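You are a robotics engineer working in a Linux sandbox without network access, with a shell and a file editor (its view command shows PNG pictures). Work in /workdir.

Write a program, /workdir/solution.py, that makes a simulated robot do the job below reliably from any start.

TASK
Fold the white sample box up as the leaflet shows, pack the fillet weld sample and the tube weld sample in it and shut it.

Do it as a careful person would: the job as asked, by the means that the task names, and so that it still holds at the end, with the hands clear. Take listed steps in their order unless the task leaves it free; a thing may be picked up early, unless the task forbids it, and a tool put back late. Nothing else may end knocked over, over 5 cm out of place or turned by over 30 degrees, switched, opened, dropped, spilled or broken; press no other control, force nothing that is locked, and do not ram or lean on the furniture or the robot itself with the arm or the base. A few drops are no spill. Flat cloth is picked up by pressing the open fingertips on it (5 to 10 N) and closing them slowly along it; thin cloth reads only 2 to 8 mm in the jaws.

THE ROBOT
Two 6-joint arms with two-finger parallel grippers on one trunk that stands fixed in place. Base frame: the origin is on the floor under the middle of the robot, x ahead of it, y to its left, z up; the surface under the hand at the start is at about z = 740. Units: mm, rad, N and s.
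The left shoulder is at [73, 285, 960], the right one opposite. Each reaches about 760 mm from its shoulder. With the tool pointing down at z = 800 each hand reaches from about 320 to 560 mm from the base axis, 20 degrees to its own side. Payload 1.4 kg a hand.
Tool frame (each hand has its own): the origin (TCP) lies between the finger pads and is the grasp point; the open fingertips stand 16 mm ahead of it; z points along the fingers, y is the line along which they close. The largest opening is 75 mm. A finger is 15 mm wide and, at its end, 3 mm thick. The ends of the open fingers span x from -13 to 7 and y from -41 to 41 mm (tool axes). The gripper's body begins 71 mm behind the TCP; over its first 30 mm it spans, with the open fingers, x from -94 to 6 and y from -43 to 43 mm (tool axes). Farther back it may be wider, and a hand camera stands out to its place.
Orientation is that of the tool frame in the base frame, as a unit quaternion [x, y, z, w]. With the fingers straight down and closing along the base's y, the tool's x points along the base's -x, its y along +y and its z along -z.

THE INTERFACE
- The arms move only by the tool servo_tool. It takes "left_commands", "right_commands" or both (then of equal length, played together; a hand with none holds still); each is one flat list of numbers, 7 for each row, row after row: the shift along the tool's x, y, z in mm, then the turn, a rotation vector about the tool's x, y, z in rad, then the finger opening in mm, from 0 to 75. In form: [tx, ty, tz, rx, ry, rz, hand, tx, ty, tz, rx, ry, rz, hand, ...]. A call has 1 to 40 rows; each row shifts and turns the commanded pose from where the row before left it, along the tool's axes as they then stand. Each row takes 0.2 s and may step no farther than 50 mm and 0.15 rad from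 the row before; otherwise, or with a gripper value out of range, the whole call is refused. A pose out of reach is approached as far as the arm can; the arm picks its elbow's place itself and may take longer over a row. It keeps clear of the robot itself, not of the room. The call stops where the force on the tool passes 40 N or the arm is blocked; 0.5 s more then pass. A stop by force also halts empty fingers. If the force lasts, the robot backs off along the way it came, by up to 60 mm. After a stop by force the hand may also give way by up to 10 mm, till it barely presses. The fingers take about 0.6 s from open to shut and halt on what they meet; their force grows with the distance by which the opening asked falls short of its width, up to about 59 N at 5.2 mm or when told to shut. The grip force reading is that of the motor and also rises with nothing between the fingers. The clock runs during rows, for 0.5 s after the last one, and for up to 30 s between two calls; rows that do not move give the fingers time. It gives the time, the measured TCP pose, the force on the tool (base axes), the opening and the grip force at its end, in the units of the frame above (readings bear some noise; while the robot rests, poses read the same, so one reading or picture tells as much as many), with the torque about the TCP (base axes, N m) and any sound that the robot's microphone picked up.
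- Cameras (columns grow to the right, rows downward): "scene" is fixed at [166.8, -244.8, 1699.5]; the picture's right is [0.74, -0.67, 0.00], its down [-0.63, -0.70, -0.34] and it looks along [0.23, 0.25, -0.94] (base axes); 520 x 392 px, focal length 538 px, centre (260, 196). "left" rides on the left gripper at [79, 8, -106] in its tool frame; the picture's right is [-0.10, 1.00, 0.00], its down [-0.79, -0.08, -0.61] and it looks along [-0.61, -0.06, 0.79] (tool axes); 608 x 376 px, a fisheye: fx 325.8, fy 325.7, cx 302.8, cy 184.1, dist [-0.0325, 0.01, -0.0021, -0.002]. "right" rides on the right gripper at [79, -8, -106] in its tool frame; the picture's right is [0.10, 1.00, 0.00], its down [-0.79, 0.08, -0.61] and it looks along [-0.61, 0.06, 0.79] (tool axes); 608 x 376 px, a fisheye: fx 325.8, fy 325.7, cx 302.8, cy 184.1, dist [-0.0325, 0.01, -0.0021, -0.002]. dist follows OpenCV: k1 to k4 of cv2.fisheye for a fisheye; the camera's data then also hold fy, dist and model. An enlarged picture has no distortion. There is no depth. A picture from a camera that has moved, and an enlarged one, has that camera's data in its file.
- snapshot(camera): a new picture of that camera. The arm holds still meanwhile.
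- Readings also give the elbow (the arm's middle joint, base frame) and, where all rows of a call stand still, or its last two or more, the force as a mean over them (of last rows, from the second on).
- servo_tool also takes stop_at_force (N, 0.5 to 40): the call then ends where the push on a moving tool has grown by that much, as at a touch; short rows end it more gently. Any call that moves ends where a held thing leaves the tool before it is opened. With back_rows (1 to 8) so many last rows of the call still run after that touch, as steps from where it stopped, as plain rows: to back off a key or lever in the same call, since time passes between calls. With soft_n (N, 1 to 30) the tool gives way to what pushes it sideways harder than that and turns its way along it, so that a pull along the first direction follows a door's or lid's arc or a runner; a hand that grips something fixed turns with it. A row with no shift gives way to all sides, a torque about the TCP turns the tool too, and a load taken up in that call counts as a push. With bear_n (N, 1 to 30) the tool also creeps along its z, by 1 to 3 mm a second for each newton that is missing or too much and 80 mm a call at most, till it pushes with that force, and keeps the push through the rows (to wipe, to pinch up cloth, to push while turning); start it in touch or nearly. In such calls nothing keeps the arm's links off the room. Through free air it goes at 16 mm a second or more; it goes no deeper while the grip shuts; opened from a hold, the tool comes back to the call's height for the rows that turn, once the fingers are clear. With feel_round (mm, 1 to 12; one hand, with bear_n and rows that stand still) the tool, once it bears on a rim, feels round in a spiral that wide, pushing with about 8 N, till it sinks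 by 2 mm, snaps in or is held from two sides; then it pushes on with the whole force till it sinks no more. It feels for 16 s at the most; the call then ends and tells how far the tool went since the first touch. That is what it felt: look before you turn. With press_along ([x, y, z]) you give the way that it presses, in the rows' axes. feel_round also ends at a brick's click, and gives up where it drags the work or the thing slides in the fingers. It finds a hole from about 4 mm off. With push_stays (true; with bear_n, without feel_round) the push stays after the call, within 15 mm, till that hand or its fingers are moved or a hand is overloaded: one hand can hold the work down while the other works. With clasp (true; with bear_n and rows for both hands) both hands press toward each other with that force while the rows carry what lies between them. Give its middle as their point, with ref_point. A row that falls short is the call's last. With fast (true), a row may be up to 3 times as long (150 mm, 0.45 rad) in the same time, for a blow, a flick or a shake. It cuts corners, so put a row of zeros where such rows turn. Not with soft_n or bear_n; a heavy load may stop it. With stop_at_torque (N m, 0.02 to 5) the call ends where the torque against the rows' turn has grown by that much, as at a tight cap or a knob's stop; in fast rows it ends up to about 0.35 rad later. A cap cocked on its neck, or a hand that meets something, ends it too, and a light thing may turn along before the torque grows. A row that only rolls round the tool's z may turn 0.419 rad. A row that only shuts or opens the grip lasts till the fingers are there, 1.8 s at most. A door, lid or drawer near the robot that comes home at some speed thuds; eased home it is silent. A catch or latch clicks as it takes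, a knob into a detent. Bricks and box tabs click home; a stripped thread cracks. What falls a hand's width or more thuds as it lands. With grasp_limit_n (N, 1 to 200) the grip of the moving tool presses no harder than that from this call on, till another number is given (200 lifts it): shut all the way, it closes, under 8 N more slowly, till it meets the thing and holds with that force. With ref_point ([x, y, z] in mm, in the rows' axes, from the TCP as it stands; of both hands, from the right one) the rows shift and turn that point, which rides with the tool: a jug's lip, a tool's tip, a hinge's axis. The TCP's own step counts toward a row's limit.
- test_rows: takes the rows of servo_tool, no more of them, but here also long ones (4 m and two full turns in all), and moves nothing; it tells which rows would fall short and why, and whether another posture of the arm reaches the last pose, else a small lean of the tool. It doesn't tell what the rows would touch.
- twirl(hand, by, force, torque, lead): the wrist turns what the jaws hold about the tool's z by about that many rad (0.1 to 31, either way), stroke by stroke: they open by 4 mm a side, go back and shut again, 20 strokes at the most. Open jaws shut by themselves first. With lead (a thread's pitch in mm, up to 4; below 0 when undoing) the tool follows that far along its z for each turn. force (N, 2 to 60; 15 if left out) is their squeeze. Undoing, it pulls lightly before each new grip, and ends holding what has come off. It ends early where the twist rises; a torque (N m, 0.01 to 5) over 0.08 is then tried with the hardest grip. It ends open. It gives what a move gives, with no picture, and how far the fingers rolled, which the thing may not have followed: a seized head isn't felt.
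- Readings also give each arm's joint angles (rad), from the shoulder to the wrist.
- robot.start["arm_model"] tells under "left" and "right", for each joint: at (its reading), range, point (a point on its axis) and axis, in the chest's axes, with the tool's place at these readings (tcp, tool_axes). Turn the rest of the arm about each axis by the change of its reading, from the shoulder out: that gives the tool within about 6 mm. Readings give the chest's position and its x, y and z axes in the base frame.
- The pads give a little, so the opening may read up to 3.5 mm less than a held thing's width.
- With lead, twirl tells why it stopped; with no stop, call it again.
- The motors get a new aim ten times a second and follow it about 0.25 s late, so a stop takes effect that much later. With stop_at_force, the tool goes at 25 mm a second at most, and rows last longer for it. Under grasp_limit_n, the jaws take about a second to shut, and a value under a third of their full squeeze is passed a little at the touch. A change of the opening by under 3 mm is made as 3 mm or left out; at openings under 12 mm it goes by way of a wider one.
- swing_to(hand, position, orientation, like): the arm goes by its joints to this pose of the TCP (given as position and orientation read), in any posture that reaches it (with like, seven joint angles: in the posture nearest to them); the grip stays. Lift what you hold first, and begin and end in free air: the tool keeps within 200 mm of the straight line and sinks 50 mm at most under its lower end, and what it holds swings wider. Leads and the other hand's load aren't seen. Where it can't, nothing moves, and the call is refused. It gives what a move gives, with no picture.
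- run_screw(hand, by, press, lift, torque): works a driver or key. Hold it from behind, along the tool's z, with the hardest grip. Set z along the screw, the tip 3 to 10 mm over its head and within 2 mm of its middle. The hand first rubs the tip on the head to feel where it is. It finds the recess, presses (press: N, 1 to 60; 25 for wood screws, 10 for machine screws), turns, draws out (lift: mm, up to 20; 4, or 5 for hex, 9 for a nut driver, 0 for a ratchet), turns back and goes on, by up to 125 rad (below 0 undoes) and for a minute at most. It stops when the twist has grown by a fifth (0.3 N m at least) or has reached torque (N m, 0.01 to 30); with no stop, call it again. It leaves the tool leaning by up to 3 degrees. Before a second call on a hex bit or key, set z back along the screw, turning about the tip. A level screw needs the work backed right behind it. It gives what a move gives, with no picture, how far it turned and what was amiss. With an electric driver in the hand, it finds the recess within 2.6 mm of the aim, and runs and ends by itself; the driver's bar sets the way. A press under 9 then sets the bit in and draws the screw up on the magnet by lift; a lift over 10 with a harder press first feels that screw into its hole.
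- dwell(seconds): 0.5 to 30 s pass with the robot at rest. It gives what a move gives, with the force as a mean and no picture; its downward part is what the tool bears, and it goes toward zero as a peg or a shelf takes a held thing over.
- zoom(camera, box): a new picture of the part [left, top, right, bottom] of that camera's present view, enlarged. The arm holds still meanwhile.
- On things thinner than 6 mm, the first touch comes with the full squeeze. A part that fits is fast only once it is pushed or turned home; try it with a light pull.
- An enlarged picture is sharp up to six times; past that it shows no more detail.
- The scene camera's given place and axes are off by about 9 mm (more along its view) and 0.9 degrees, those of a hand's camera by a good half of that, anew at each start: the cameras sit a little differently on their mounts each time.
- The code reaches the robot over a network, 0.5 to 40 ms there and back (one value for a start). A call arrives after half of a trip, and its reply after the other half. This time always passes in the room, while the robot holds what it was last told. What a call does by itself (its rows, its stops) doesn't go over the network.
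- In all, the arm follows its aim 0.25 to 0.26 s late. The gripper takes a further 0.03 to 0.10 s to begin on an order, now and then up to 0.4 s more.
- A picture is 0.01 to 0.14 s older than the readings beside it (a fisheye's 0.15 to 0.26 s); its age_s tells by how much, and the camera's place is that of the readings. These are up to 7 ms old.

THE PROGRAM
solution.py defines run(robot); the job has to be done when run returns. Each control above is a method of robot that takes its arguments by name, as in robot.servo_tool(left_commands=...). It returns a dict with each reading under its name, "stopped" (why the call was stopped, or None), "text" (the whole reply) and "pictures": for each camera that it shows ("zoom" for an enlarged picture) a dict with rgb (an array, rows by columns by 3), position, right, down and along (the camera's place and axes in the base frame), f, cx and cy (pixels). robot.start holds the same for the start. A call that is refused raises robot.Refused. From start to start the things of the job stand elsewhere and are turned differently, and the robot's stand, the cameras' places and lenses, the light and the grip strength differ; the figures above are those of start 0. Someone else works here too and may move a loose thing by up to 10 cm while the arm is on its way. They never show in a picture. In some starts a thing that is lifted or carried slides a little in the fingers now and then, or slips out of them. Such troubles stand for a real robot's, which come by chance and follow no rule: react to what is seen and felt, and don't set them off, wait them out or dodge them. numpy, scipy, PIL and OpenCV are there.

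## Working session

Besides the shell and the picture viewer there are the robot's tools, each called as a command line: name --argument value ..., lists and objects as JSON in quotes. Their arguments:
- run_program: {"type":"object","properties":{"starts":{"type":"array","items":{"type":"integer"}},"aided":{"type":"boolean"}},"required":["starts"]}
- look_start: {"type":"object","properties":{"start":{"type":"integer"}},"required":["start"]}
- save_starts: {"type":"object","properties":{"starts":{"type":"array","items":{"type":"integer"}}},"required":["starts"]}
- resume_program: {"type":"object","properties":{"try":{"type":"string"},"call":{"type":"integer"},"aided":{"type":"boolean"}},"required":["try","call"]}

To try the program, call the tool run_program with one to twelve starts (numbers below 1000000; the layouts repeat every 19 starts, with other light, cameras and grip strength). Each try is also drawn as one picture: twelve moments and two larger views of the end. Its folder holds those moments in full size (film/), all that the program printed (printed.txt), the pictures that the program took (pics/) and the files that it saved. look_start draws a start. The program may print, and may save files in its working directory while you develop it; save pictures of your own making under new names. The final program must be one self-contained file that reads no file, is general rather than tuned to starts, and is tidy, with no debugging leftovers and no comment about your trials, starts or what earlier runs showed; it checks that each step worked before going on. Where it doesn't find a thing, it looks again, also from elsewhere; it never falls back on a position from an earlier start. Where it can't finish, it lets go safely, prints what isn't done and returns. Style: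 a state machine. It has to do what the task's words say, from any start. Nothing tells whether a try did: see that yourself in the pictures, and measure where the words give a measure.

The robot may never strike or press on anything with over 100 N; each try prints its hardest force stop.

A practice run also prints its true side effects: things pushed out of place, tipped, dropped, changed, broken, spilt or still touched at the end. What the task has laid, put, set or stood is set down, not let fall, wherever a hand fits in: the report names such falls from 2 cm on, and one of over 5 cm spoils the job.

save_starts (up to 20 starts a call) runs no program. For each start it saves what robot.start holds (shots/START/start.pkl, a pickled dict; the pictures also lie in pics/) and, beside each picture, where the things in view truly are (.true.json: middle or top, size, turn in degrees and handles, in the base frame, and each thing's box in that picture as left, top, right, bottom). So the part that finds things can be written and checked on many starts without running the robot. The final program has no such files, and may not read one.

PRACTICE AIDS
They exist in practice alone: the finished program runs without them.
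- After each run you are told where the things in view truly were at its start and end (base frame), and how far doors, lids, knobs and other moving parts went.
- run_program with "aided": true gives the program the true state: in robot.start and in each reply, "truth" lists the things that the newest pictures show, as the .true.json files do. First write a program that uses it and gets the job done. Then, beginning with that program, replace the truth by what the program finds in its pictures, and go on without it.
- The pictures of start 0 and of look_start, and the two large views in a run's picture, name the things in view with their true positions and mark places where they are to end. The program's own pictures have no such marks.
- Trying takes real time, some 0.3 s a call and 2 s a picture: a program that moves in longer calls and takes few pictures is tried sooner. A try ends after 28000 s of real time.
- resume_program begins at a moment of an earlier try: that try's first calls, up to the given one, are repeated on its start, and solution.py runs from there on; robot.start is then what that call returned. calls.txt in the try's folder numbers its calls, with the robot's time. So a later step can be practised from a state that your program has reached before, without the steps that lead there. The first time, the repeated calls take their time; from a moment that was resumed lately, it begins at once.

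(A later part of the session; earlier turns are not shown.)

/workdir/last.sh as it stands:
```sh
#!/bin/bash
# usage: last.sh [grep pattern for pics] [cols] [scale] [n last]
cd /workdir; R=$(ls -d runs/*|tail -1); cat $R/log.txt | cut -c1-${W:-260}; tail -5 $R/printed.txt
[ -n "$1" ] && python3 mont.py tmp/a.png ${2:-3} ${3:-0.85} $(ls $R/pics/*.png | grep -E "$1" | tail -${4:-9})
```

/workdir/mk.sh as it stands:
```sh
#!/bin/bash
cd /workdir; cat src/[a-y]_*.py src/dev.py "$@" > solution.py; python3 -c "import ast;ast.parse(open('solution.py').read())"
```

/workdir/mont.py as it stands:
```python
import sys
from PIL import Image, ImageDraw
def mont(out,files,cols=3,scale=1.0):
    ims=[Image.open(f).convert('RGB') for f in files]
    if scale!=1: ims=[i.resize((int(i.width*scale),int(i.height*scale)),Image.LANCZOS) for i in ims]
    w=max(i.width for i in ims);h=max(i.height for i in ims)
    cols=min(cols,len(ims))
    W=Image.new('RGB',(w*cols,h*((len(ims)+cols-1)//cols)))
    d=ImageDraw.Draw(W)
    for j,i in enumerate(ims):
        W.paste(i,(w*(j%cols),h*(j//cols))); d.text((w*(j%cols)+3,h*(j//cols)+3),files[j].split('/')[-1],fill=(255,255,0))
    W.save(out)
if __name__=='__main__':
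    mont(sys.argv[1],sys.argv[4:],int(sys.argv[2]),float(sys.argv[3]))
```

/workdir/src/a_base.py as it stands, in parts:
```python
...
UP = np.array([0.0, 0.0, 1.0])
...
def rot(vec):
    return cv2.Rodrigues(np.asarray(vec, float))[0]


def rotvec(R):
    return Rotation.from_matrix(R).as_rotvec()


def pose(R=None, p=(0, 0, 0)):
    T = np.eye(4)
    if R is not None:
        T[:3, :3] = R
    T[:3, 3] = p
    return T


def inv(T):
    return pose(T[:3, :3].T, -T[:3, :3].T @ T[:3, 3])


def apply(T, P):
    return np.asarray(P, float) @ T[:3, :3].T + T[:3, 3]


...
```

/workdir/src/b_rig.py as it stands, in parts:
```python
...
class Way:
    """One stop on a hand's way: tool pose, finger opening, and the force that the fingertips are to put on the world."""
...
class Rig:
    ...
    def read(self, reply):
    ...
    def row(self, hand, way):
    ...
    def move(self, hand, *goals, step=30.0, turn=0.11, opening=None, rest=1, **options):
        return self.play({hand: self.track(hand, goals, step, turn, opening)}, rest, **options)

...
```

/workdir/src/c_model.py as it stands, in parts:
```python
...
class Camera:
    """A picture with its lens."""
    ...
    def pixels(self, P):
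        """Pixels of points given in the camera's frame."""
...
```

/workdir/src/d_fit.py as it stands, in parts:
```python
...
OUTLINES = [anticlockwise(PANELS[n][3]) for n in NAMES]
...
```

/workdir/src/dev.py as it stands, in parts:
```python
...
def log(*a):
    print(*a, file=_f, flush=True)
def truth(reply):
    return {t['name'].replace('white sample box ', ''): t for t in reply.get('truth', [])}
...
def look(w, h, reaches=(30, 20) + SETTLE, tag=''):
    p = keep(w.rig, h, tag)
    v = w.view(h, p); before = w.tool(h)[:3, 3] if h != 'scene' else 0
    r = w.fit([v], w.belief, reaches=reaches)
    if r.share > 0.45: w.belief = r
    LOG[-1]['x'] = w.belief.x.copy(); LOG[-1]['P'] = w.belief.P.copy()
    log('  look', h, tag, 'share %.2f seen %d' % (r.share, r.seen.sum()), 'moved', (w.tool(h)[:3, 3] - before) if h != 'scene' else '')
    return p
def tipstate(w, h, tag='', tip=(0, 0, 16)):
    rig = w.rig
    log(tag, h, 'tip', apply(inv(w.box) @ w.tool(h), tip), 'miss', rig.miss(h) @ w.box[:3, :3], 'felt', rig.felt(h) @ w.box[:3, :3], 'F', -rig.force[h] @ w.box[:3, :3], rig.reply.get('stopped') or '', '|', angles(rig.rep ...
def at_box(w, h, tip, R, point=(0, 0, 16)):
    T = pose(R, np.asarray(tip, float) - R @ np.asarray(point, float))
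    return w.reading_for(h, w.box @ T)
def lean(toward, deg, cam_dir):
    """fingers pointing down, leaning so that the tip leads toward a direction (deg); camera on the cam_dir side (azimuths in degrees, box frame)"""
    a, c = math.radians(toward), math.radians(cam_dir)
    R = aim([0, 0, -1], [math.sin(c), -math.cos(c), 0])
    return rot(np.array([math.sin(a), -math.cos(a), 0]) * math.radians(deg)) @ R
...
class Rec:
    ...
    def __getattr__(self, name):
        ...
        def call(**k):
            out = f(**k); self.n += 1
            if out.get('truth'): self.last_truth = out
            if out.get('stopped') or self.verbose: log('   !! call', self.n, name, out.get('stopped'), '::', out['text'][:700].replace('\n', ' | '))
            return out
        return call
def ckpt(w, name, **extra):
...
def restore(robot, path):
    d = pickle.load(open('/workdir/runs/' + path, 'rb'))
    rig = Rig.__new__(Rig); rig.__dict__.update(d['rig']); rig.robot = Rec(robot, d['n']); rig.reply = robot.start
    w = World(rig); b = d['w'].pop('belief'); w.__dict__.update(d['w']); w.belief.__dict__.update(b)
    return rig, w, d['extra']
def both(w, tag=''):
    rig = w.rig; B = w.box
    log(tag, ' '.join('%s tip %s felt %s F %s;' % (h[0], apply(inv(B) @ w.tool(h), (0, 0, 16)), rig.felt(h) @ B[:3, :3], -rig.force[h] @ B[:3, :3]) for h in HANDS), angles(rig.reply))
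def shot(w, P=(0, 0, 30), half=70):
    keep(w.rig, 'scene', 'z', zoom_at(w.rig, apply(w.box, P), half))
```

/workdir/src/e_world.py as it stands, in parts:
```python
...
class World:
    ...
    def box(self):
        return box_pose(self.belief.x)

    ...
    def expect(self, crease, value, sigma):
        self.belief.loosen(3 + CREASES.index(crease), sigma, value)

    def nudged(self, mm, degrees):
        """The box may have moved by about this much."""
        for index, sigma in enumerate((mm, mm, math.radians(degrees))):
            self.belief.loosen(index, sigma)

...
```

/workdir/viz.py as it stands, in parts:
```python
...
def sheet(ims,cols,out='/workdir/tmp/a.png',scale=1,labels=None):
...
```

resume_program --try "011_start16" --call 64 --aided true

```text
start 16: the program ran to its end; ended at 160 s after 29 calls; force stops 0; side effects: sample box is still touched; picture: runs/012_start16/film.png
truly, at the start (base frame, mm): white sample box middle [273.0, 34.0, 741.0], turned 1.0 degrees; fillet weld sample middle [423.0, -137.0, 749.0], turned 90.0 degrees; white sample box inside top [273.0, 35.0, 743.0], turned 1.0 degrees; tube weld sample middle [556.0, -212.0, 751.0], turned 86.0 degrees; white sample box back wall middle [271.0, 144.0, 741.0], turned to -0.0 degrees (shut 90.0, open 0.0); white sample box right side middle [379.0, 35.0, 741.0], turned to -0.0 degrees (shut 90.0, open 0.0); white sample box right back ear middle [377.0, 143.0, 741.0], turned to 0.0 degrees (shut 90.0, open 0.0); white sample box left side middle [168.0, 32.0, 741.0], turned to -0.0 degrees (shut 90.0, open 0.0); white sample box inner wall middle [276.0, -142.0, 741.0], turned to -0.0 degrees (shut 90.0, open 0.0); white sample box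 left back ear middle [166.0, 139.0, 741.0], turned to 0.0 degrees (shut 90.0, open 0.0); white sample box front wall middle [275.0, -77.0, 741.0], turned to -0.0 degrees (shut 90.0, open 0.0); white sample box right front ear middle [381.0, -72.0, 741.0], turned to -0.0 degrees (shut 90.0, open 0.0); white sample box lid middle [270.0, 250.0, 741.0], turned to 0.0 degrees (shut 90.0, open 0.0); white sample box wall top middle [276.0, -110.0, 741.0], turned to -0.0 degrees (shut 90.0, open 0.0); white sample box right lid wing middle [364.0, 255.0, 741.0], turned to 0.0 degrees (shut 90.0, open 0.0); white sample box left front ear middle [170.0, -76.0, 741.0], turned to -0.0 degrees (shut 90.0, open 0.0)
truly, at the end (base frame, mm): white sample box middle [273.0, 39.0, 741.0], turned 3.0 degrees; fillet weld sample middle [423.0, -137.0, 749.0], turned 90.0 degrees; white sample box inside top [273.0, 40.0, 743.0], turned 3.0 degrees; tube weld sample middle [556.0, -212.0, 751.0], turned 86.0 degrees; white sample box front wall middle [278.0, -72.0, 742.0], turned to 0.0 degrees (shut 90.0, open 0.0); white sample box right side middle [352.0, 42.0, 771.0], turned to 84.7 degrees (shut 90.0, open 0.0); white sample box wall top middle [279.0, -104.0, 742.0], turned to -0.0 degrees (shut 90.0, open 0.0); white sample box right back ear middle [353.0, 149.0, 770.0], turned to -12.4 degrees (shut 90.0, open 0.0); white sample box left side middle [167.0, 34.0, 742.0], turned to 0.0 degrees (shut 90.0, open 0.0); white sample box right front ear middle [363.0, -64.0, 770.0], turned to -12.5 degrees (shut 90.0, open 0.0); white sample box left front ear middle [172.0, -74.0, 742.0], turned to 0.0 degrees (shut 90.0, open 0.0); white sample box inner wall middle [280.0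, -136.0, 742.0], turned to -0.0 degrees (shut 90.0, open 0.0); white sample box back wall middle [268.0, 149.0, 741.0], turned to 0.0 degrees (shut 90.0, open 0.0); white sample box left back ear middle [162.0, 141.0, 742.0], turned to 0.0 degrees (shut 90.0, open 0.0); white sample box right lid wing middle [357.0, 262.0, 742.0], turned to 0.0 degrees (shut 90.0, open 0.0); white sample box lid middle [263.0, 255.0, 741.0], turned to -0.0 degrees (shut 90.0, open 0.0)
truly, parts that move: white sample box back wall turns from 90 (shut) to 0 (open) degrees: -0 at the start, -0 to -0 on the way, 0 at the end; white sample box right side turns from 90 (shut) to 0 (open) degrees: -0 at the start, -0 to 147.8 on the way, 84.7 at the end; white sample box right back ear turns from 90 (shut) to 0 (open) degrees: 0 at the start, -30.1 to 0 on the way, -12.4 at the end; white sample box left side turns from 90 (shut) to 0 (open) degrees: -0 at the start, -0 to -0 on the way, 0 at the end; white sample box inner wall turns from 90 (shut) to 0 (open) degrees: -0 at the start, -0 to -0 on the way, -0 at the end; white sample box left back ear turns from 90 (shut) to 0 (open) degrees: 0 at the start, 0 to 0 on the way, 0 at the end; white sample box front wall turns from 90 (shut) to 0 (open) degrees: -0 at the start, -0 to 0.1 on the way, 0 at the end; white sample box right front ear turns from 90 (shut) to 0 (open) degrees: -0 at the start, -30.2 to -0 on the way, -12.5 at the end
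```

```bash
cd /workdir && W=400 ./last.sh "zoom" 3 0.8 6
```

```text
top=100 left tip [63.7 47.6 39.2] miss [ 8.5 -7.1  1.3] felt [-4.1 -0.8 -0.9] F [-5.9 -0.5  0.6]  | side+=108 box=[271.0, 38.0, 741.0] 3.0 tilt 0
  off left tip [145.4  40.9  75.2] miss [-0.3 -0.9 -0.3] felt [-0.1 -0.1  0.2] F [4.  0.  0.1]  | side+=54 box=[271.0, 38.0, 741.0] 3.0 tilt 0
top=120 left tip [53.8 45.4 34.5] miss [ 5.1 -5.1  2.5] felt [-3.9 -0.5 -0.8] F [-5.4 -0.5 -0.1]  | side+=126 box=[271.0, 38.0, 741.0] 3.0 tilt 0
  off left tip [146.5  40.4  76. ] miss [-1.4 -0.4 -1. ] felt [-0.2 -0.2 -0.7] F [ 4.1 -1.9  0.2]  | side+=64 box=[272.0, 38.0, 741.0] 3.0 tilt 0
top=140 left tip [47.5 45.2 31.8] miss [ 0.4 -4.9 -2.7] felt [-3.4 -1.  -5.9] F [-5.8 -1.2 -4.1]  | side+=136 back ear+=-3 front ear+=-3 box=[272.0, 38.0, 741.0] 3.0 tilt 0
  off left tip [146.1  39.4  75.4] miss [-1.   0.6 -0.4] felt [-0.1 -0.3  1. ] F [ 3.9 -1.6  0. ]  | side+=73 back ear+=-1 front ear+=-1 box=[272.0, 38.0, 741.0] 3.0 tilt 0
top=160 left tip [43.7 44.4 28.5] miss [ -3.6  -4.1 -10.9] felt [ -2.2  -2.3 -13.4] F [ -3.2  -1.8 -13.7]  | side+=143 back ear+=-18 front ear+=-18 box=[272.0, 38.0, 741.0] 3.0 tilt 0
  off left tip [145.3  38.9  75.2] miss [-0.3  1.1 -0.3] felt [ 0.1 -0.2  0.5] F [ 4.2 -1.6  0.7]  | side+=80 back ear+=-5 front ear+=-5 box=[272.0, 38.0, 741.0] 3.0 tilt 0
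top=175 left tip [43.  44.2 25.4] miss [ -5.8  -3.7 -17.9] felt [ -1.1  -3.5 -18. ] F [ -1.6  -3.  -18.5]  | side+=148 back ear+=-30 front ear+=-30 box=[272.0, 38.0, 741.0] 3.0 tilt 0
  off left tip [146.1  38.9  75.8] miss [-1.1  1.2 -0.9] felt [ 0.1 -0.4 -0.5] F [ 4.2 -0.6  0.3]  | side+=85 back ear+=-12 front ear+=-12 box=[272.0, 38.0, 741.0] 3.0 tilt 0
  later left tip [147.4  38.9  76. ] miss [-2.4  1.1 -1.1] felt [-0.  -0.5 -1.2] F [ 1.5 -0.7  0.2]  | side+=85 back ear+=-12 front ear+=-12 box=[273.0, 39.0, 741.0] 3.0 tilt 0
CKPT done call 93
```

View /workdir/tmp/a.png

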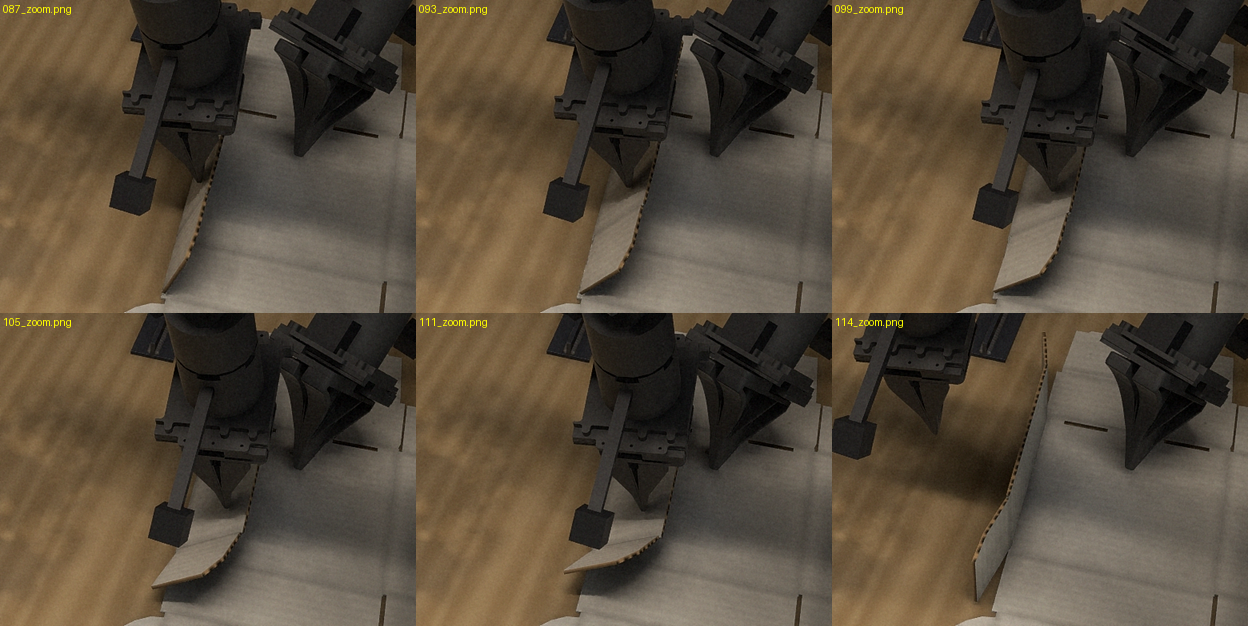

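```bash
cd /workdir
ls start0/pics runs/002*/pics | head -30; ls pics
```

```text
runs/002_start6/pics:
000_left.json
000_left.png
000_right.json
000_right.png
000_scene.json
000_scene.png
001_zoom.json
001_zoom.png
002_zoom.json
002_zoom.png
003_zoom.json
003_zoom.png
004_zoom.json
004_zoom.png
005_zoom.json
005_zoom.png
006_zoom.json
006_zoom.png
007_zoom.json
007_zoom.png
008_zoom.json
008_zoom.png
009_zoom.json
009_zoom.png
010_zoom.json
010_zoom.png

start0/pics:
000_left.json
```

```bash
cd /workdir
cat >> src/dev.py <<'E'
def pry(w, h, hinge, out, radius, along, R, op, F, T, top, follow=1.0, da=4, show=3, back=True):
    """friction lift of an edge; hinge = distance of the hinge from the centre along out"""
    rig = w.rig; out = np.array([*out, 0.0]); side = np.cross(out, UP); Bx = w.box[:3, :3]
    sgn = np.sign(R[:, 1] @ out); pt = (-1.5, sgn * op / 2 if op else -3 * sgn, 16)
    def way(a, r, z, f):
        M = rot(side * math.radians(a))
        p = out * hinge + side * along + M @ (out * r + UP * z)
        return Way(at_box(w, h, p, rot(side * math.radians(a * follow)) @ R, pt), op, Bx @ M @ (out * f[0] + UP * f[1]))
    rig.move(h, way(0, radius + 5, 60, (0, 0)), way(0, radius + 8, 20, (0, 0)), rest=3); look(w, h)
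    rig.move(h, way(0, radius + 6, 1, (0, 0)), way(0, radius + 6, 0, (0, -2)), step=6); tipstate(w, h, 'down', pt)
    rig.move(h, way(0, radius - 3, 0, (-F, -2)), step=3); tipstate(w, h, 'load', pt)
    A = np.arange(da, top + .1, da)
    for i in range(0, len(A), show):
        rig.move(h, *[way(a, radius - 4, 2, (-F, T * min(1, a / 12))) for a in A[i:i + show]], step=6); tipstate(w, h, 'a=%d' % A[i:i + show][-1], pt)
    if back:
        rig.move(h, way(top, radius - 4, 2, (0, 0)), way(top, radius + 10, 2, (0, 0)), way(0, radius + 10, 60, (0, 0)), step=10); tipstate(w, h, 'off', pt)
    return way
E
cat > exp5.py <<'E'


def run(robot):
    rig, w, _ = restore(robot, '008_start16/ck_hover.pkl'); h = 'left'
    rig.move('right', Way(rig.goal['right'], push=(3, 0, -12)))
    pry(w, h, 76.5, (1, 0), 58.5, 0, lean(180, 10, 90), 40, 7, 3, 28, show=1)
    w.nudged(2, 1); w.expect('side+', truth(rig.reply)['right side']['now'], 1)
    rig.move('right', Way(rig.goal['right'], push=(-3, 0, -12)))
    rig.move(h, at_box(w, h, (0, 150, 120), lean(0, 0, 90)))
    pry(w, h, 76.5, (-1, 0), 58.5, 40, lean(0, 20, 90), 0, 7, 3, 28, show=1)
E
./mk.sh exp5.py
```

```text
(no output)
```

resume_program --try "008_start16" --call 21 --aided true

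```text
start 16: the program ran to its end; ended at 75 s after 27 calls; force stops 0; side effects: sample box is still touched; picture: runs/013_start16/film.png
truly, at the start (base frame, mm): white sample box middle [273.0, 34.0, 741.0], turned 1.0 degrees; fillet weld sample middle [423.0, -137.0, 749.0], turned 90.0 degrees; white sample box inside top [273.0, 35.0, 743.0], turned 1.0 degrees; tube weld sample middle [556.0, -212.0, 751.0], turned 86.0 degrees; white sample box back wall middle [271.0, 144.0, 741.0], turned to -0.0 degrees (shut 90.0, open 0.0); white sample box right side middle [379.0, 35.0, 741.0], turned to -0.0 degrees (shut 90.0, open 0.0); white sample box right back ear middle [377.0, 143.0, 741.0], turned to 0.0 degrees (shut 90.0, open 0.0); white sample box left side middle [168.0, 32.0, 741.0], turned to -0.0 degrees (shut 90.0, open 0.0); white sample box inner wall middle [276.0, -142.0, 741.0], turned to -0.0 degrees (shut 90.0, open 0.0); white sample box left back ear middle [166.0, 139.0, 741.0], turned to 0.0 degrees (shut 90.0, open 0.0); white sample box front wall middle [275.0, -77.0, 741.0], turned to -0.0 degrees (shut 90.0, open 0.0); white sample box right front ear middle [381.0, -72.0, 741.0], turned to -0.0 degrees (shut 90.0, open 0.0); white sample box lid middle [270.0, 250.0, 741.0], turned to 0.0 degrees (shut 90.0, open 0.0); white sample box wall top middle [276.0, -110.0, 741.0], turned to -0.0 degrees (shut 90.0, open 0.0); white sample box right lid wing middle [364.0, 255.0, 741.0], turned to 0.0 degrees (shut 90.0, open 0.0); white sample box left front ear middle [170.0, -76.0, 741.0], turned to -0.0 degrees (shut 90.0, open 0.0)
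truly, at the end (base frame, mm): white sample box middle [275.0, 36.0, 741.0], turned 1.0 degrees; fillet weld sample middle [423.0, -137.0, 749.0], turned 90.0 degrees; white sample box inside top [275.0, 38.0, 743.0], turned 1.0 degrees; tube weld sample middle [556.0, -212.0, 751.0], turned 86.0 degrees; white sample box front wall middle [277.0, -74.0, 742.0], turned to 0.0 degrees (shut 90.0, open 0.0); white sample box wall top middle [277.0, -107.0, 742.0], turned to -0.0 degrees (shut 90.0, open 0.0); white sample box left side middle [169.0, 34.0, 742.0], turned to 0.0 degrees (shut 90.0, open 0.0); white sample box right side middle [380.0, 38.0, 744.0], turned to 4.6 degrees (shut 90.0, open 0.0); white sample box left front ear middle [171.0, -73.0, 742.0], turned to -0.0 degrees (shut 90.0, open 0.0); white sample box right front ear middle [382.0, -69.0, 744.0], turned to 0.0 degrees (shut 90.0, open 0.0); white sample box inner wall middle [278.0, -139.0, 742.0], turned to -0.0 degrees (shut 90.0, open 0.0); white sample box back wall middle [273.0, 147.0, 741.0], turned to 0.0 degrees (shut 90.0, open 0.0); white sample box left back ear middle [167.0, 142.0, 742.0], turned to 0.0 degrees (shut 90.0, open 0.0); white sample box right back ear middle [378.0, 146.0, 744.0], turned to 0.0 degrees (shut 90.0, open 0.0); white sample box left lid wing middle [176.0, 254.0, 742.0], turned to 0.0 degrees (shut 90.0, open 0.0); white sample box lid middle [271.0, 253.0, 741.0], turned to -0.0 degrees (shut 90.0, open 0.0)
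truly, parts that move: white sample box back wall turns from 90 (shut) to 0 (open) degrees: -0 at the start, -0 to -0 on the way, 0 at the end; white sample box right side turns from 90 (shut) to 0 (open) degrees: -0 at the start, -0 to 20.8 on the way, 4.6 at the end; white sample box right back ear turns from 90 (shut) to 0 (open) degrees: 0 at the start, 0 to 0 on the way, 0 at the end; white sample box left side turns from 90 (shut) to 0 (open) degrees: -0 at the start, -0 to -0 on the way, 0 at the end; white sample box inner wall turns from 90 (shut) to 0 (open) degrees: -0 at the start, -0 to -0 on the way, -0 at the end; white sample box left back ear turns from 90 (shut) to 0 (open) degrees: 0 at the start, 0 to 0 on the way, 0 at the end; white sample box front wall turns from 90 (shut) to 0 (open) degrees: -0 at the start, -0 to -0 on the way, 0 at the end; white sample box right front ear turns from 90 (shut) to 0 (open) degrees: -0 at the start, -0 to -0 on the way, 0 at the end
```

```bash
cd /workdir && W=300 ./last.sh
```

```text
  look left  share 0.91 seen 149 moved [-1.1 -0.7 -1.9]
down left tip [143.4  -0.7   2.4] miss [-2.2  0.7 -2.2] felt [-0.1  0.1 -3.1] F [ 0.7  1.2 -5.1]  |  box=[275.0, 36.0, 741.0] 1.0 tilt 0
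load left tip [130.1  -1.1   3.2] miss [ 1.8  1.1 -3.3] felt [-6.6  0.4 -2.7] F [-10.1   2.1  -2.9]  |  box=[275.0, 36.0, 741.0] 1.0 tilt 0
a=4 left tip [130.2  -0.8   3.8] miss [0.5 0.7 2. ] felt [-6.9  0.1  1.3] F [-9.7  2.   1.7]  |  box=[275.0, 36.0, 741.0] 1.0 tilt 0
a=8 left tip [130.   -0.1   8.5] miss [0.1 0.1 0.9] felt [-6.9 -0.   0.9] F [-7.9  0.1  2.5]  | side+=5 box=[275.0, 36.0, 741.0] 1.0 tilt 0
a=12 left tip [129.2   0.1  12.8] miss [ 0.2 -0.1  0.4] felt [-7.2 -0.   2.6] F [-11.8   1.9   1.6]  | side+=10 box=[275.0, 36.0, 741.0] 1.0 tilt 0
a=16 left tip [128.9   0.3  15.3] miss [-0.6 -0.4  1.5] felt [-7.5 -0.2  2.7] F [-10.9   3.5   2.2]  | side+=12 box=[275.0, 36.0, 741.0] 1.0 tilt 0
a=20 left tip [128.2   0.6  17.4] miss [-1.2 -0.6  2.9] felt [-7.7 -0.4  2.9] F [-12.3   0.8   3. ]  | side+=15 box=[275.0, 36.0, 741.0] 1.0 tilt 0
a=24 left tip [127.5   0.6  20.8] miss [-1.9 -0.6  3.1] felt [-8.2 -0.5  3.2] F [-11.1   2.1   2.1]  | side+=18 box=[275.0, 36.0, 741.0] 1.0 tilt 0
a=28 left tip [126.5   0.8  23. ] miss [-2.9 -0.9  2.9] felt [-6.5 -1.7  5.8] F [-10.8   1.6   1.5]  | side+=21 box=[275.0, 36.0, 741.0] 1.0 tilt 0
off left tip [148.    1.2  60. ] miss [-3.6 -1.  -1.3] felt [  1.3   0.7 -10.6] F [ 3.  -2.8 -0.1]  | side+=5 box=[275.0, 36.0, 741.0] 1.0 tilt 0
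  look left  share 0.75 seen 293 moved [-0.8 -1.8  0.2]
down left tip [-81.6  83.7  69.9] miss [-56.2 -43.7 -70.7] felt [ -3.2 -28.2  83.3] F [ 1.2 -0.5 -0.9]  | side+=5 box=[275.0, 36.0, 741.0] 1.0 tilt 0
load left tip [-52.   86.4  69.5] miss [-75.1 -45.7 -69.3] felt [-18.6 -35.7 114.3] F [ 1.7 -2.2 -0.8]  | side+=5 box=[275.0, 36.0, 741.0] 1.0 tilt 0
a=4 left tip [-41.3  75.1  82.5] miss [-84.3 -34.6 -76. ] felt [ -9.2 -27.8  93.3] F [ 1.8 -1.   1. ]  | side+=5 box=[275.0, 36.0, 741.0] 1.0 tilt 0
a=8 left tip [-36.4  74.8  87.7] miss [-88.5 -34.2 -77.3] felt [  0.3 -22.7  74.5] F [ 4.6 -4.  -1.1]  | side+=5 box=[275.0, 36.0, 741.0] 1.0 tilt 0
a=12 left tip [-29.5  71.3  89.6] miss [-94.3 -30.6 -75.4] felt [  6.4 -17.3  53.5] F [ 2.3 -1.8 -1. ]  | side+=5 box=[275.0, 36.0, 741.0] 1.0 tilt 0
a=16 left tip [-25.4  69.2  90.9] miss [-97.5 -28.5 -73.2] felt [ 10.9 -11.5  25.8] F [ 2.4 -1.4  0.9]  | side+=5 box=[275.0, 36.0, 741.0] 1.0 tilt 0
a=20 left tip [-22.8  70.1  89.5] miss [-99.  -29.1 -68.7] felt [11.9 -7.9  1.9] F [ 0.7  1.  -0.3]  | side+=5 box=[275.0, 36.0, 741.0] 1.0 tilt 0
a=24 left tip [-22.7  71.6  86.9] miss [-98.  -30.3 -63.1] felt [  9.6  -3.2 -21.7] F [ 1.4 -1.6 -0.3]  | side+=5 box=[275.0, 36.0, 741.0] 1.0 tilt 0
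a=28 left tip [-19.2  70.6  87. ] miss [-99.9 -29.3 -59.8] felt [  4.3   1.2 -44.2] F [ 2.3 -1.4  0. ]  | side+=5 box=[275.0, 36.0, 741.0] 1.0 tilt 0
off left tip [-70.4  82.3 134. ] miss [-70.6 -42.4 -74.4] felt [ -2.4 -26.5  80.4] F [-2.   1.7 -1.1]  | side+=5 box=[275.0, 36.0, 741.0] 1.0 tilt 0
```

```bash
cd /workdir && python3 - <<'E'
import re
s=open('src/dev.py').read()
s=s.replace("""            if out.get('stopped') or self.verbose: log('   !! call', self.n, name, out.get('stopped'), '::', out['text'][:700].replace('\\n', ' | '))
""","""            odd = [l for l in out['text'].split('\\n') if not l.startswith(('time_s', 'left_', 'right_', 'chest', 'left joints allow', 'right joints allow', 'truth', 'picture')) and l.strip()]
            if name not in ('snapshot', 'zoom', 'test_rows') and (out.get('stopped') or odd): log('   !! call', self.n, name, out.get('stopped'), '::', ' | '.join(odd)[:500])
""")
open('src/dev.py','w').write(s)
E
cat > exp5.py <<'E'


def run(robot):
    rig, w, _ = restore(robot, '008_start16/ck_hover.pkl'); h = 'left'
    def test(T):
        step = inv(rig.cmd[h]) @ T
        r = rig.robot.test_rows(left_commands=[*map(float, step[:3, 3]), *map(float, rotvec(step[:3, :3])), 0.0])
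        log({k: v for k, v in r.items() if k != 'truth'})
    test(at_box(w, h, (135, 0, 25), lean(180, -18, 90)))
    test(at_box(w, h, (135, 0, 25), lean(180, -30, 90)))
    test(at_box(w, h, (135, 0, 25), lean(180, 10, 90)))
    rig.move(h, at_box(w, h, (0, 150, 120), lean(0, 0, 90)))
    test(at_box(w, h, (-140, 40, 60), lean(0, 20, 90)))
    test(at_box(w, h, (-140, 40, 5), lean(0, 0, 90)))
    rig.move(h, at_box(w, h, (-140, 40, 60), lean(0, 20, 90))); both(w); log(rig.reply['text'][:1500]); log(list(rig.reply))
    shot(w, (-50, 0, 100), 130)
E
./mk.sh exp5.py
```

```text
(no output)
```

resume_program --try "008_start16" --call 21

```text
start 16: the program ran to its end; ended at 46 s after 9 calls; force stops 0; side effects: sample box is still touched; picture: runs/014_start16/film.png
truly, at the start (base frame, mm): white sample box middle [273.0, 34.0, 741.0], turned 1.0 degrees; fillet weld sample middle [423.0, -137.0, 749.0], turned 90.0 degrees; white sample box inside top [273.0, 35.0, 743.0], turned 1.0 degrees; tube weld sample middle [556.0, -212.0, 751.0], turned 86.0 degrees; white sample box back wall middle [271.0, 144.0, 741.0], turned to -0.0 degrees (shut 90.0, open 0.0); white sample box right side middle [379.0, 35.0, 741.0], turned to -0.0 degrees (shut 90.0, open 0.0); white sample box right back ear middle [377.0, 143.0, 741.0], turned to 0.0 degrees (shut 90.0, open 0.0); white sample box left side middle [168.0, 32.0, 741.0], turned to -0.0 degrees (shut 90.0, open 0.0); white sample box inner wall middle [276.0, -142.0, 741.0], turned to -0.0 degrees (shut 90.0, open 0.0); white sample box left back ear middle [166.0, 139.0, 741.0], turned to 0.0 degrees (shut 90.0, open 0.0); white sample box front wall middle [275.0,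 -77.0, 741.0], turned to -0.0 degrees (shut 90.0, open 0.0); white sample box right front ear middle [381.0, -72.0, 741.0], turned to -0.0 degrees (shut 90.0, open 0.0); white sample box lid middle [270.0, 250.0, 741.0], turned to 0.0 degrees (shut 90.0, open 0.0); white sample box wall top middle [276.0, -110.0, 741.0], turned to -0.0 degrees (shut 90.0, open 0.0); white sample box right lid wing middle [364.0, 255.0, 741.0], turned to 0.0 degrees (shut 90.0, open 0.0); white sample box left front ear middle [170.0, -76.0, 741.0], turned to -0.0 degrees (shut 90.0, open 0.0)
truly, at the end (base frame, mm): white sample box middle [275.0, 36.0, 741.0], turned 1.0 degrees; fillet weld sample middle [423.0, -137.0, 749.0], turned 90.0 degrees; white sample box inside top [275.0, 38.0, 743.0], turned 1.0 degrees; tube weld sample middle [556.0, -212.0, 751.0], turned 86.0 degrees; white sample box front wall middle [276.0, -75.0, 742.0], turned to 0.0 degrees (shut 90.0, open 0.0); white sample box wall top middle [277.0, -107.0, 742.0], turned to -0.0 degrees (shut 90.0, open 0.0); white sample box left back ear middle [167.0, 142.0, 742.0], turned to 0.0 degrees (shut 90.0, open 0.0); white sample box left side middle [169.0, 34.0, 742.0], turned to 0.0 degrees (shut 90.0, open 0.0); white sample box right side middle [380.0, 38.0, 742.0], turned to 0.0 degrees (shut 90.0, open 0.0); white sample box left front ear middle [171.0, -74.0, 742.0], turned to 0.0 degrees (shut 90.0, open 0.0); white sample box right front ear middle [382.0, -70.0, 742.0], turned to 0.0 degrees (shut 90.0, open 0.0); white sample box back wall middle [273.0, 147.0, 741.0], turned to 0.0 degrees (shut 90.0, open 0.0); white sample box inner wall middle [278.0, -139.0, 742.0], turned to -0.0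 degrees (shut 90.0, open 0.0); white sample box left lid wing middle [176.0, 254.0, 742.0], turned to 0.0 degrees (shut 90.0, open 0.0); white sample box right back ear middle [378.0, 145.0, 742.0], turned to 0.0 degrees (shut 90.0, open 0.0); white sample box lid middle [271.0, 252.0, 741.0], turned to -0.0 degrees (shut 90.0, open 0.0)
truly, parts that move: white sample box back wall turns from 90 (shut) to 0 (open) degrees: -0 at the start, -0 to -0 on the way, 0 at the end; white sample box right side turns from 90 (shut) to 0 (open) degrees: -0 at the start, -0 to -0 on the way, 0 at the end; white sample box right back ear turns from 90 (shut) to 0 (open) degrees: 0 at the start, 0 to 0 on the way, 0 at the end; white sample box left side turns from 90 (shut) to 0 (open) degrees: -0 at the start, -0 to -0 on the way, 0 at the end; white sample box inner wall turns from 90 (shut) to 0 (open) degrees: -0 at the start, -0 to -0 on the way, -0 at the end; white sample box left back ear turns from 90 (shut) to 0 (open) degrees: 0 at the start, 0 to 0 on the way, 0 at the end; white sample box front wall turns from 90 (shut) to 0 (open) degrees: -0 at the start, -0 to -0 on the way, 0 at the end; white sample box right front ear turns from 90 (shut) to 0 (open) degrees: -0 at the start, -0 to -0 on the way, 0 at the end
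```

```bash
cd /workdir && W=900 ./last.sh zoom 1 1.2 1
```

```text
{'stopped': None, 'text': 'every row is in reach', 'every row is in reach': '', 'pictures': {}}
{'stopped': None, 'text': 'every row is in reach', 'every row is in reach': '', 'pictures': {}}
{'stopped': None, 'text': 'every row is in reach', 'every row is in reach': '', 'pictures': {}}
{'stopped': None, 'text': "left hand would fall short: row 1 (row 1: the arm would meet the robot's body; short by 76.0 mm and 0.175 rad; no clear posture reaches the last pose from here)", 'left hand would fall short': "row 1 (row 1: the arm would meet the robot's body; short by 76.0 mm and 0.175 rad; no clear posture reaches the last pose from here)", 'pictures': {}}
{'stopped': None, 'text': "left hand would fall short: row 1 (row 1: the arm would meet the robot's body; short by 91.0 mm and 0.017 rad; no clear posture reaches the last pose from here)", 'left hand would fall short': "row 1 (row 1: the arm would meet the robot's body; short by 91.0 mm and 0.017 rad; no clear posture reaches the last pose from here)", 'pictures': {}}
   !! call 28 servo_tool None :: left hand out of reach, approached as far as the arm can: row 5 (row 5: the arm would meet the robot's body; short by 25.0 mm and 0.052 rad)
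 l tip [-78.   86.5  86.5] felt [-21.8 -29.8 116.4] F [-1.4 -1.  -2.8]; r tip [ -1.2 -31.2   5.9] felt [  1.7   2.9 -17.3] F [  4.2   5.6 -22.3];  box=None None tilt None
time_s: 46.0
left_position: [199.5, 128.5, 845.3]
left_orientation: [0.693, 0.713, 0.096, 0.044]
left_force: [1.4, 1.0, 2.8]
left_torque: [0.06, 0.06, -0.04]
left_width: 29.9
left_gripper_force: 0.2
left_joint angles: [1.127, 0.093, 0.0, 2.327, 0.707, 1.782, -0.415]
left_elbow: [79.0, 260.0, 1223.2]
left hand out of reach, approached as far as the arm can: row 5 (row 5: the arm would meet the robot's body; short by 25.0 mm and 0.052 rad)
right_position: [271.6, -7.4, 753.9]
right_orientation: [-0.48, 0.814, 0.163, 0.285]
right_force: [-4.1, -5.7, 22.3]
right_torque: [0.06, -0.08, 0.02]
right_width: 0.0
right_gripper_force: 44.2
right_joint angles: [0.922, 0.459, 0.0, 2.471, -0.452, 1.489, -0.117]
right_elbow: [143.0, -191.0, 1197.1]
left joints allow a turn about the tool's z of: [0.0, 0.0]
chest position: [-0.4, -0.1, 960.0]
chest axes: [[1.0, 0.0, 0.0003], [0.0, 1.0, 0.0001], [-0.0003, -0.0001, 1.0]]
['stopped', 'text', 'time_s', 'left_position', 'left_orientation', 'left_force', 'left_torque', 'left_width', 'left_gripper_force', 'left_joint angles', 'left_elbow', 'left hand out of reach, approached as far as the arm can', 'right_position', 'right_orientation', 'right_force', 'right_torque', 'right_width', 'right_gripper_force', 'right_joint angles', 'right_elbow', "left joints allow a turn about the tool's z of", 'chest position', 'chest axes', 'pictures']
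```

```bash
cd /workdir && python3 mont.py tmp/a.png 2 1 runs/014*/film/11*.png runs/014*/pics/*zoom.png shots/5/pics/000_scene.png shots/3/pics/000_scene.png
```

```text
(no output)
```

View /workdir/tmp/a.png

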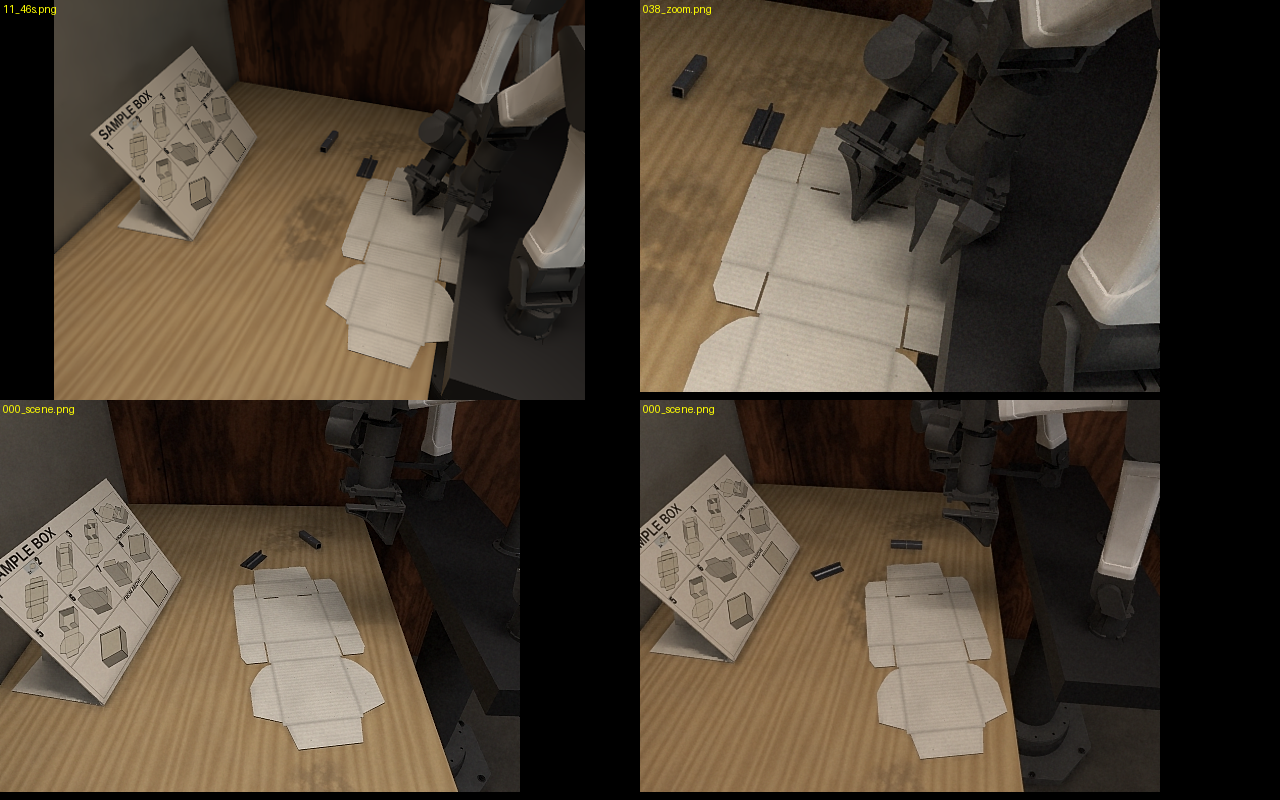

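```bash
cd /workdir
cat > top.py <<'E'
exec(open('viz.py').read())
import json
tx,ty,tyaw=[float(v) for v in sys.argv[1:4]]
S=0.36
def px(P): P=np.asarray(P,float); return np.stack([(650-P[...,1])*S,(900-P[...,0])*S],-1)
ims=[]
for n in range(19):
    st=pickle.load(open(f'shots/{n}/start.pkl','rb'))
    W,H=int(1150*S),int(850*S)
    u,v=np.meshgrid(np.arange(W),np.arange(H)); P=np.stack([900-v/S,650-u/S,np.full(u.shape,740.)],-1)
    cam=Camera(st['pictures']['scene']); uv=cam.pixels(apply(inv(cam.T),P)).astype(np.float32)
    im=cv2.remap(cam.rgb,uv[...,0],uv[...,1],cv2.INTER_LINEAR)
    im=(255*(im/255.)**0.7).astype(np.uint8)
    B=pose(rot([0,0,math.radians(tyaw)]),[tx,ty,740])
    for o in OUTLINES: cv2.polylines(im,[px(apply(B,np.c_[o,0*o[:,0]])).astype(np.int32)],True,(0,255,0),1)
    th={}
    for c in ('scene','left','right'):
        for t in json.load(open(f'shots/{n}/pics/000_{c}.true.json'))['things']: th[t['name']]=t
    for k,t in th.items():
        if 'weld' in k: cv2.circle(im,tuple(px(t['centre']).astype(int)),int(45*S),(255,0,0),1)
        elif 'box' not in k and 'centre' in t: cv2.circle(im,tuple(px(t['centre']).astype(int)),5,(0,255,255),1)
    cv2.line(im,tuple(px([130,650]).astype(int)),tuple(px([130,-500]).astype(int)),(0,0,255),1)
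    ims.append(im)
sheet(ims,4,labels=range(19))
E
python3 top.py 365 40 15
```

```text
(no output)
```

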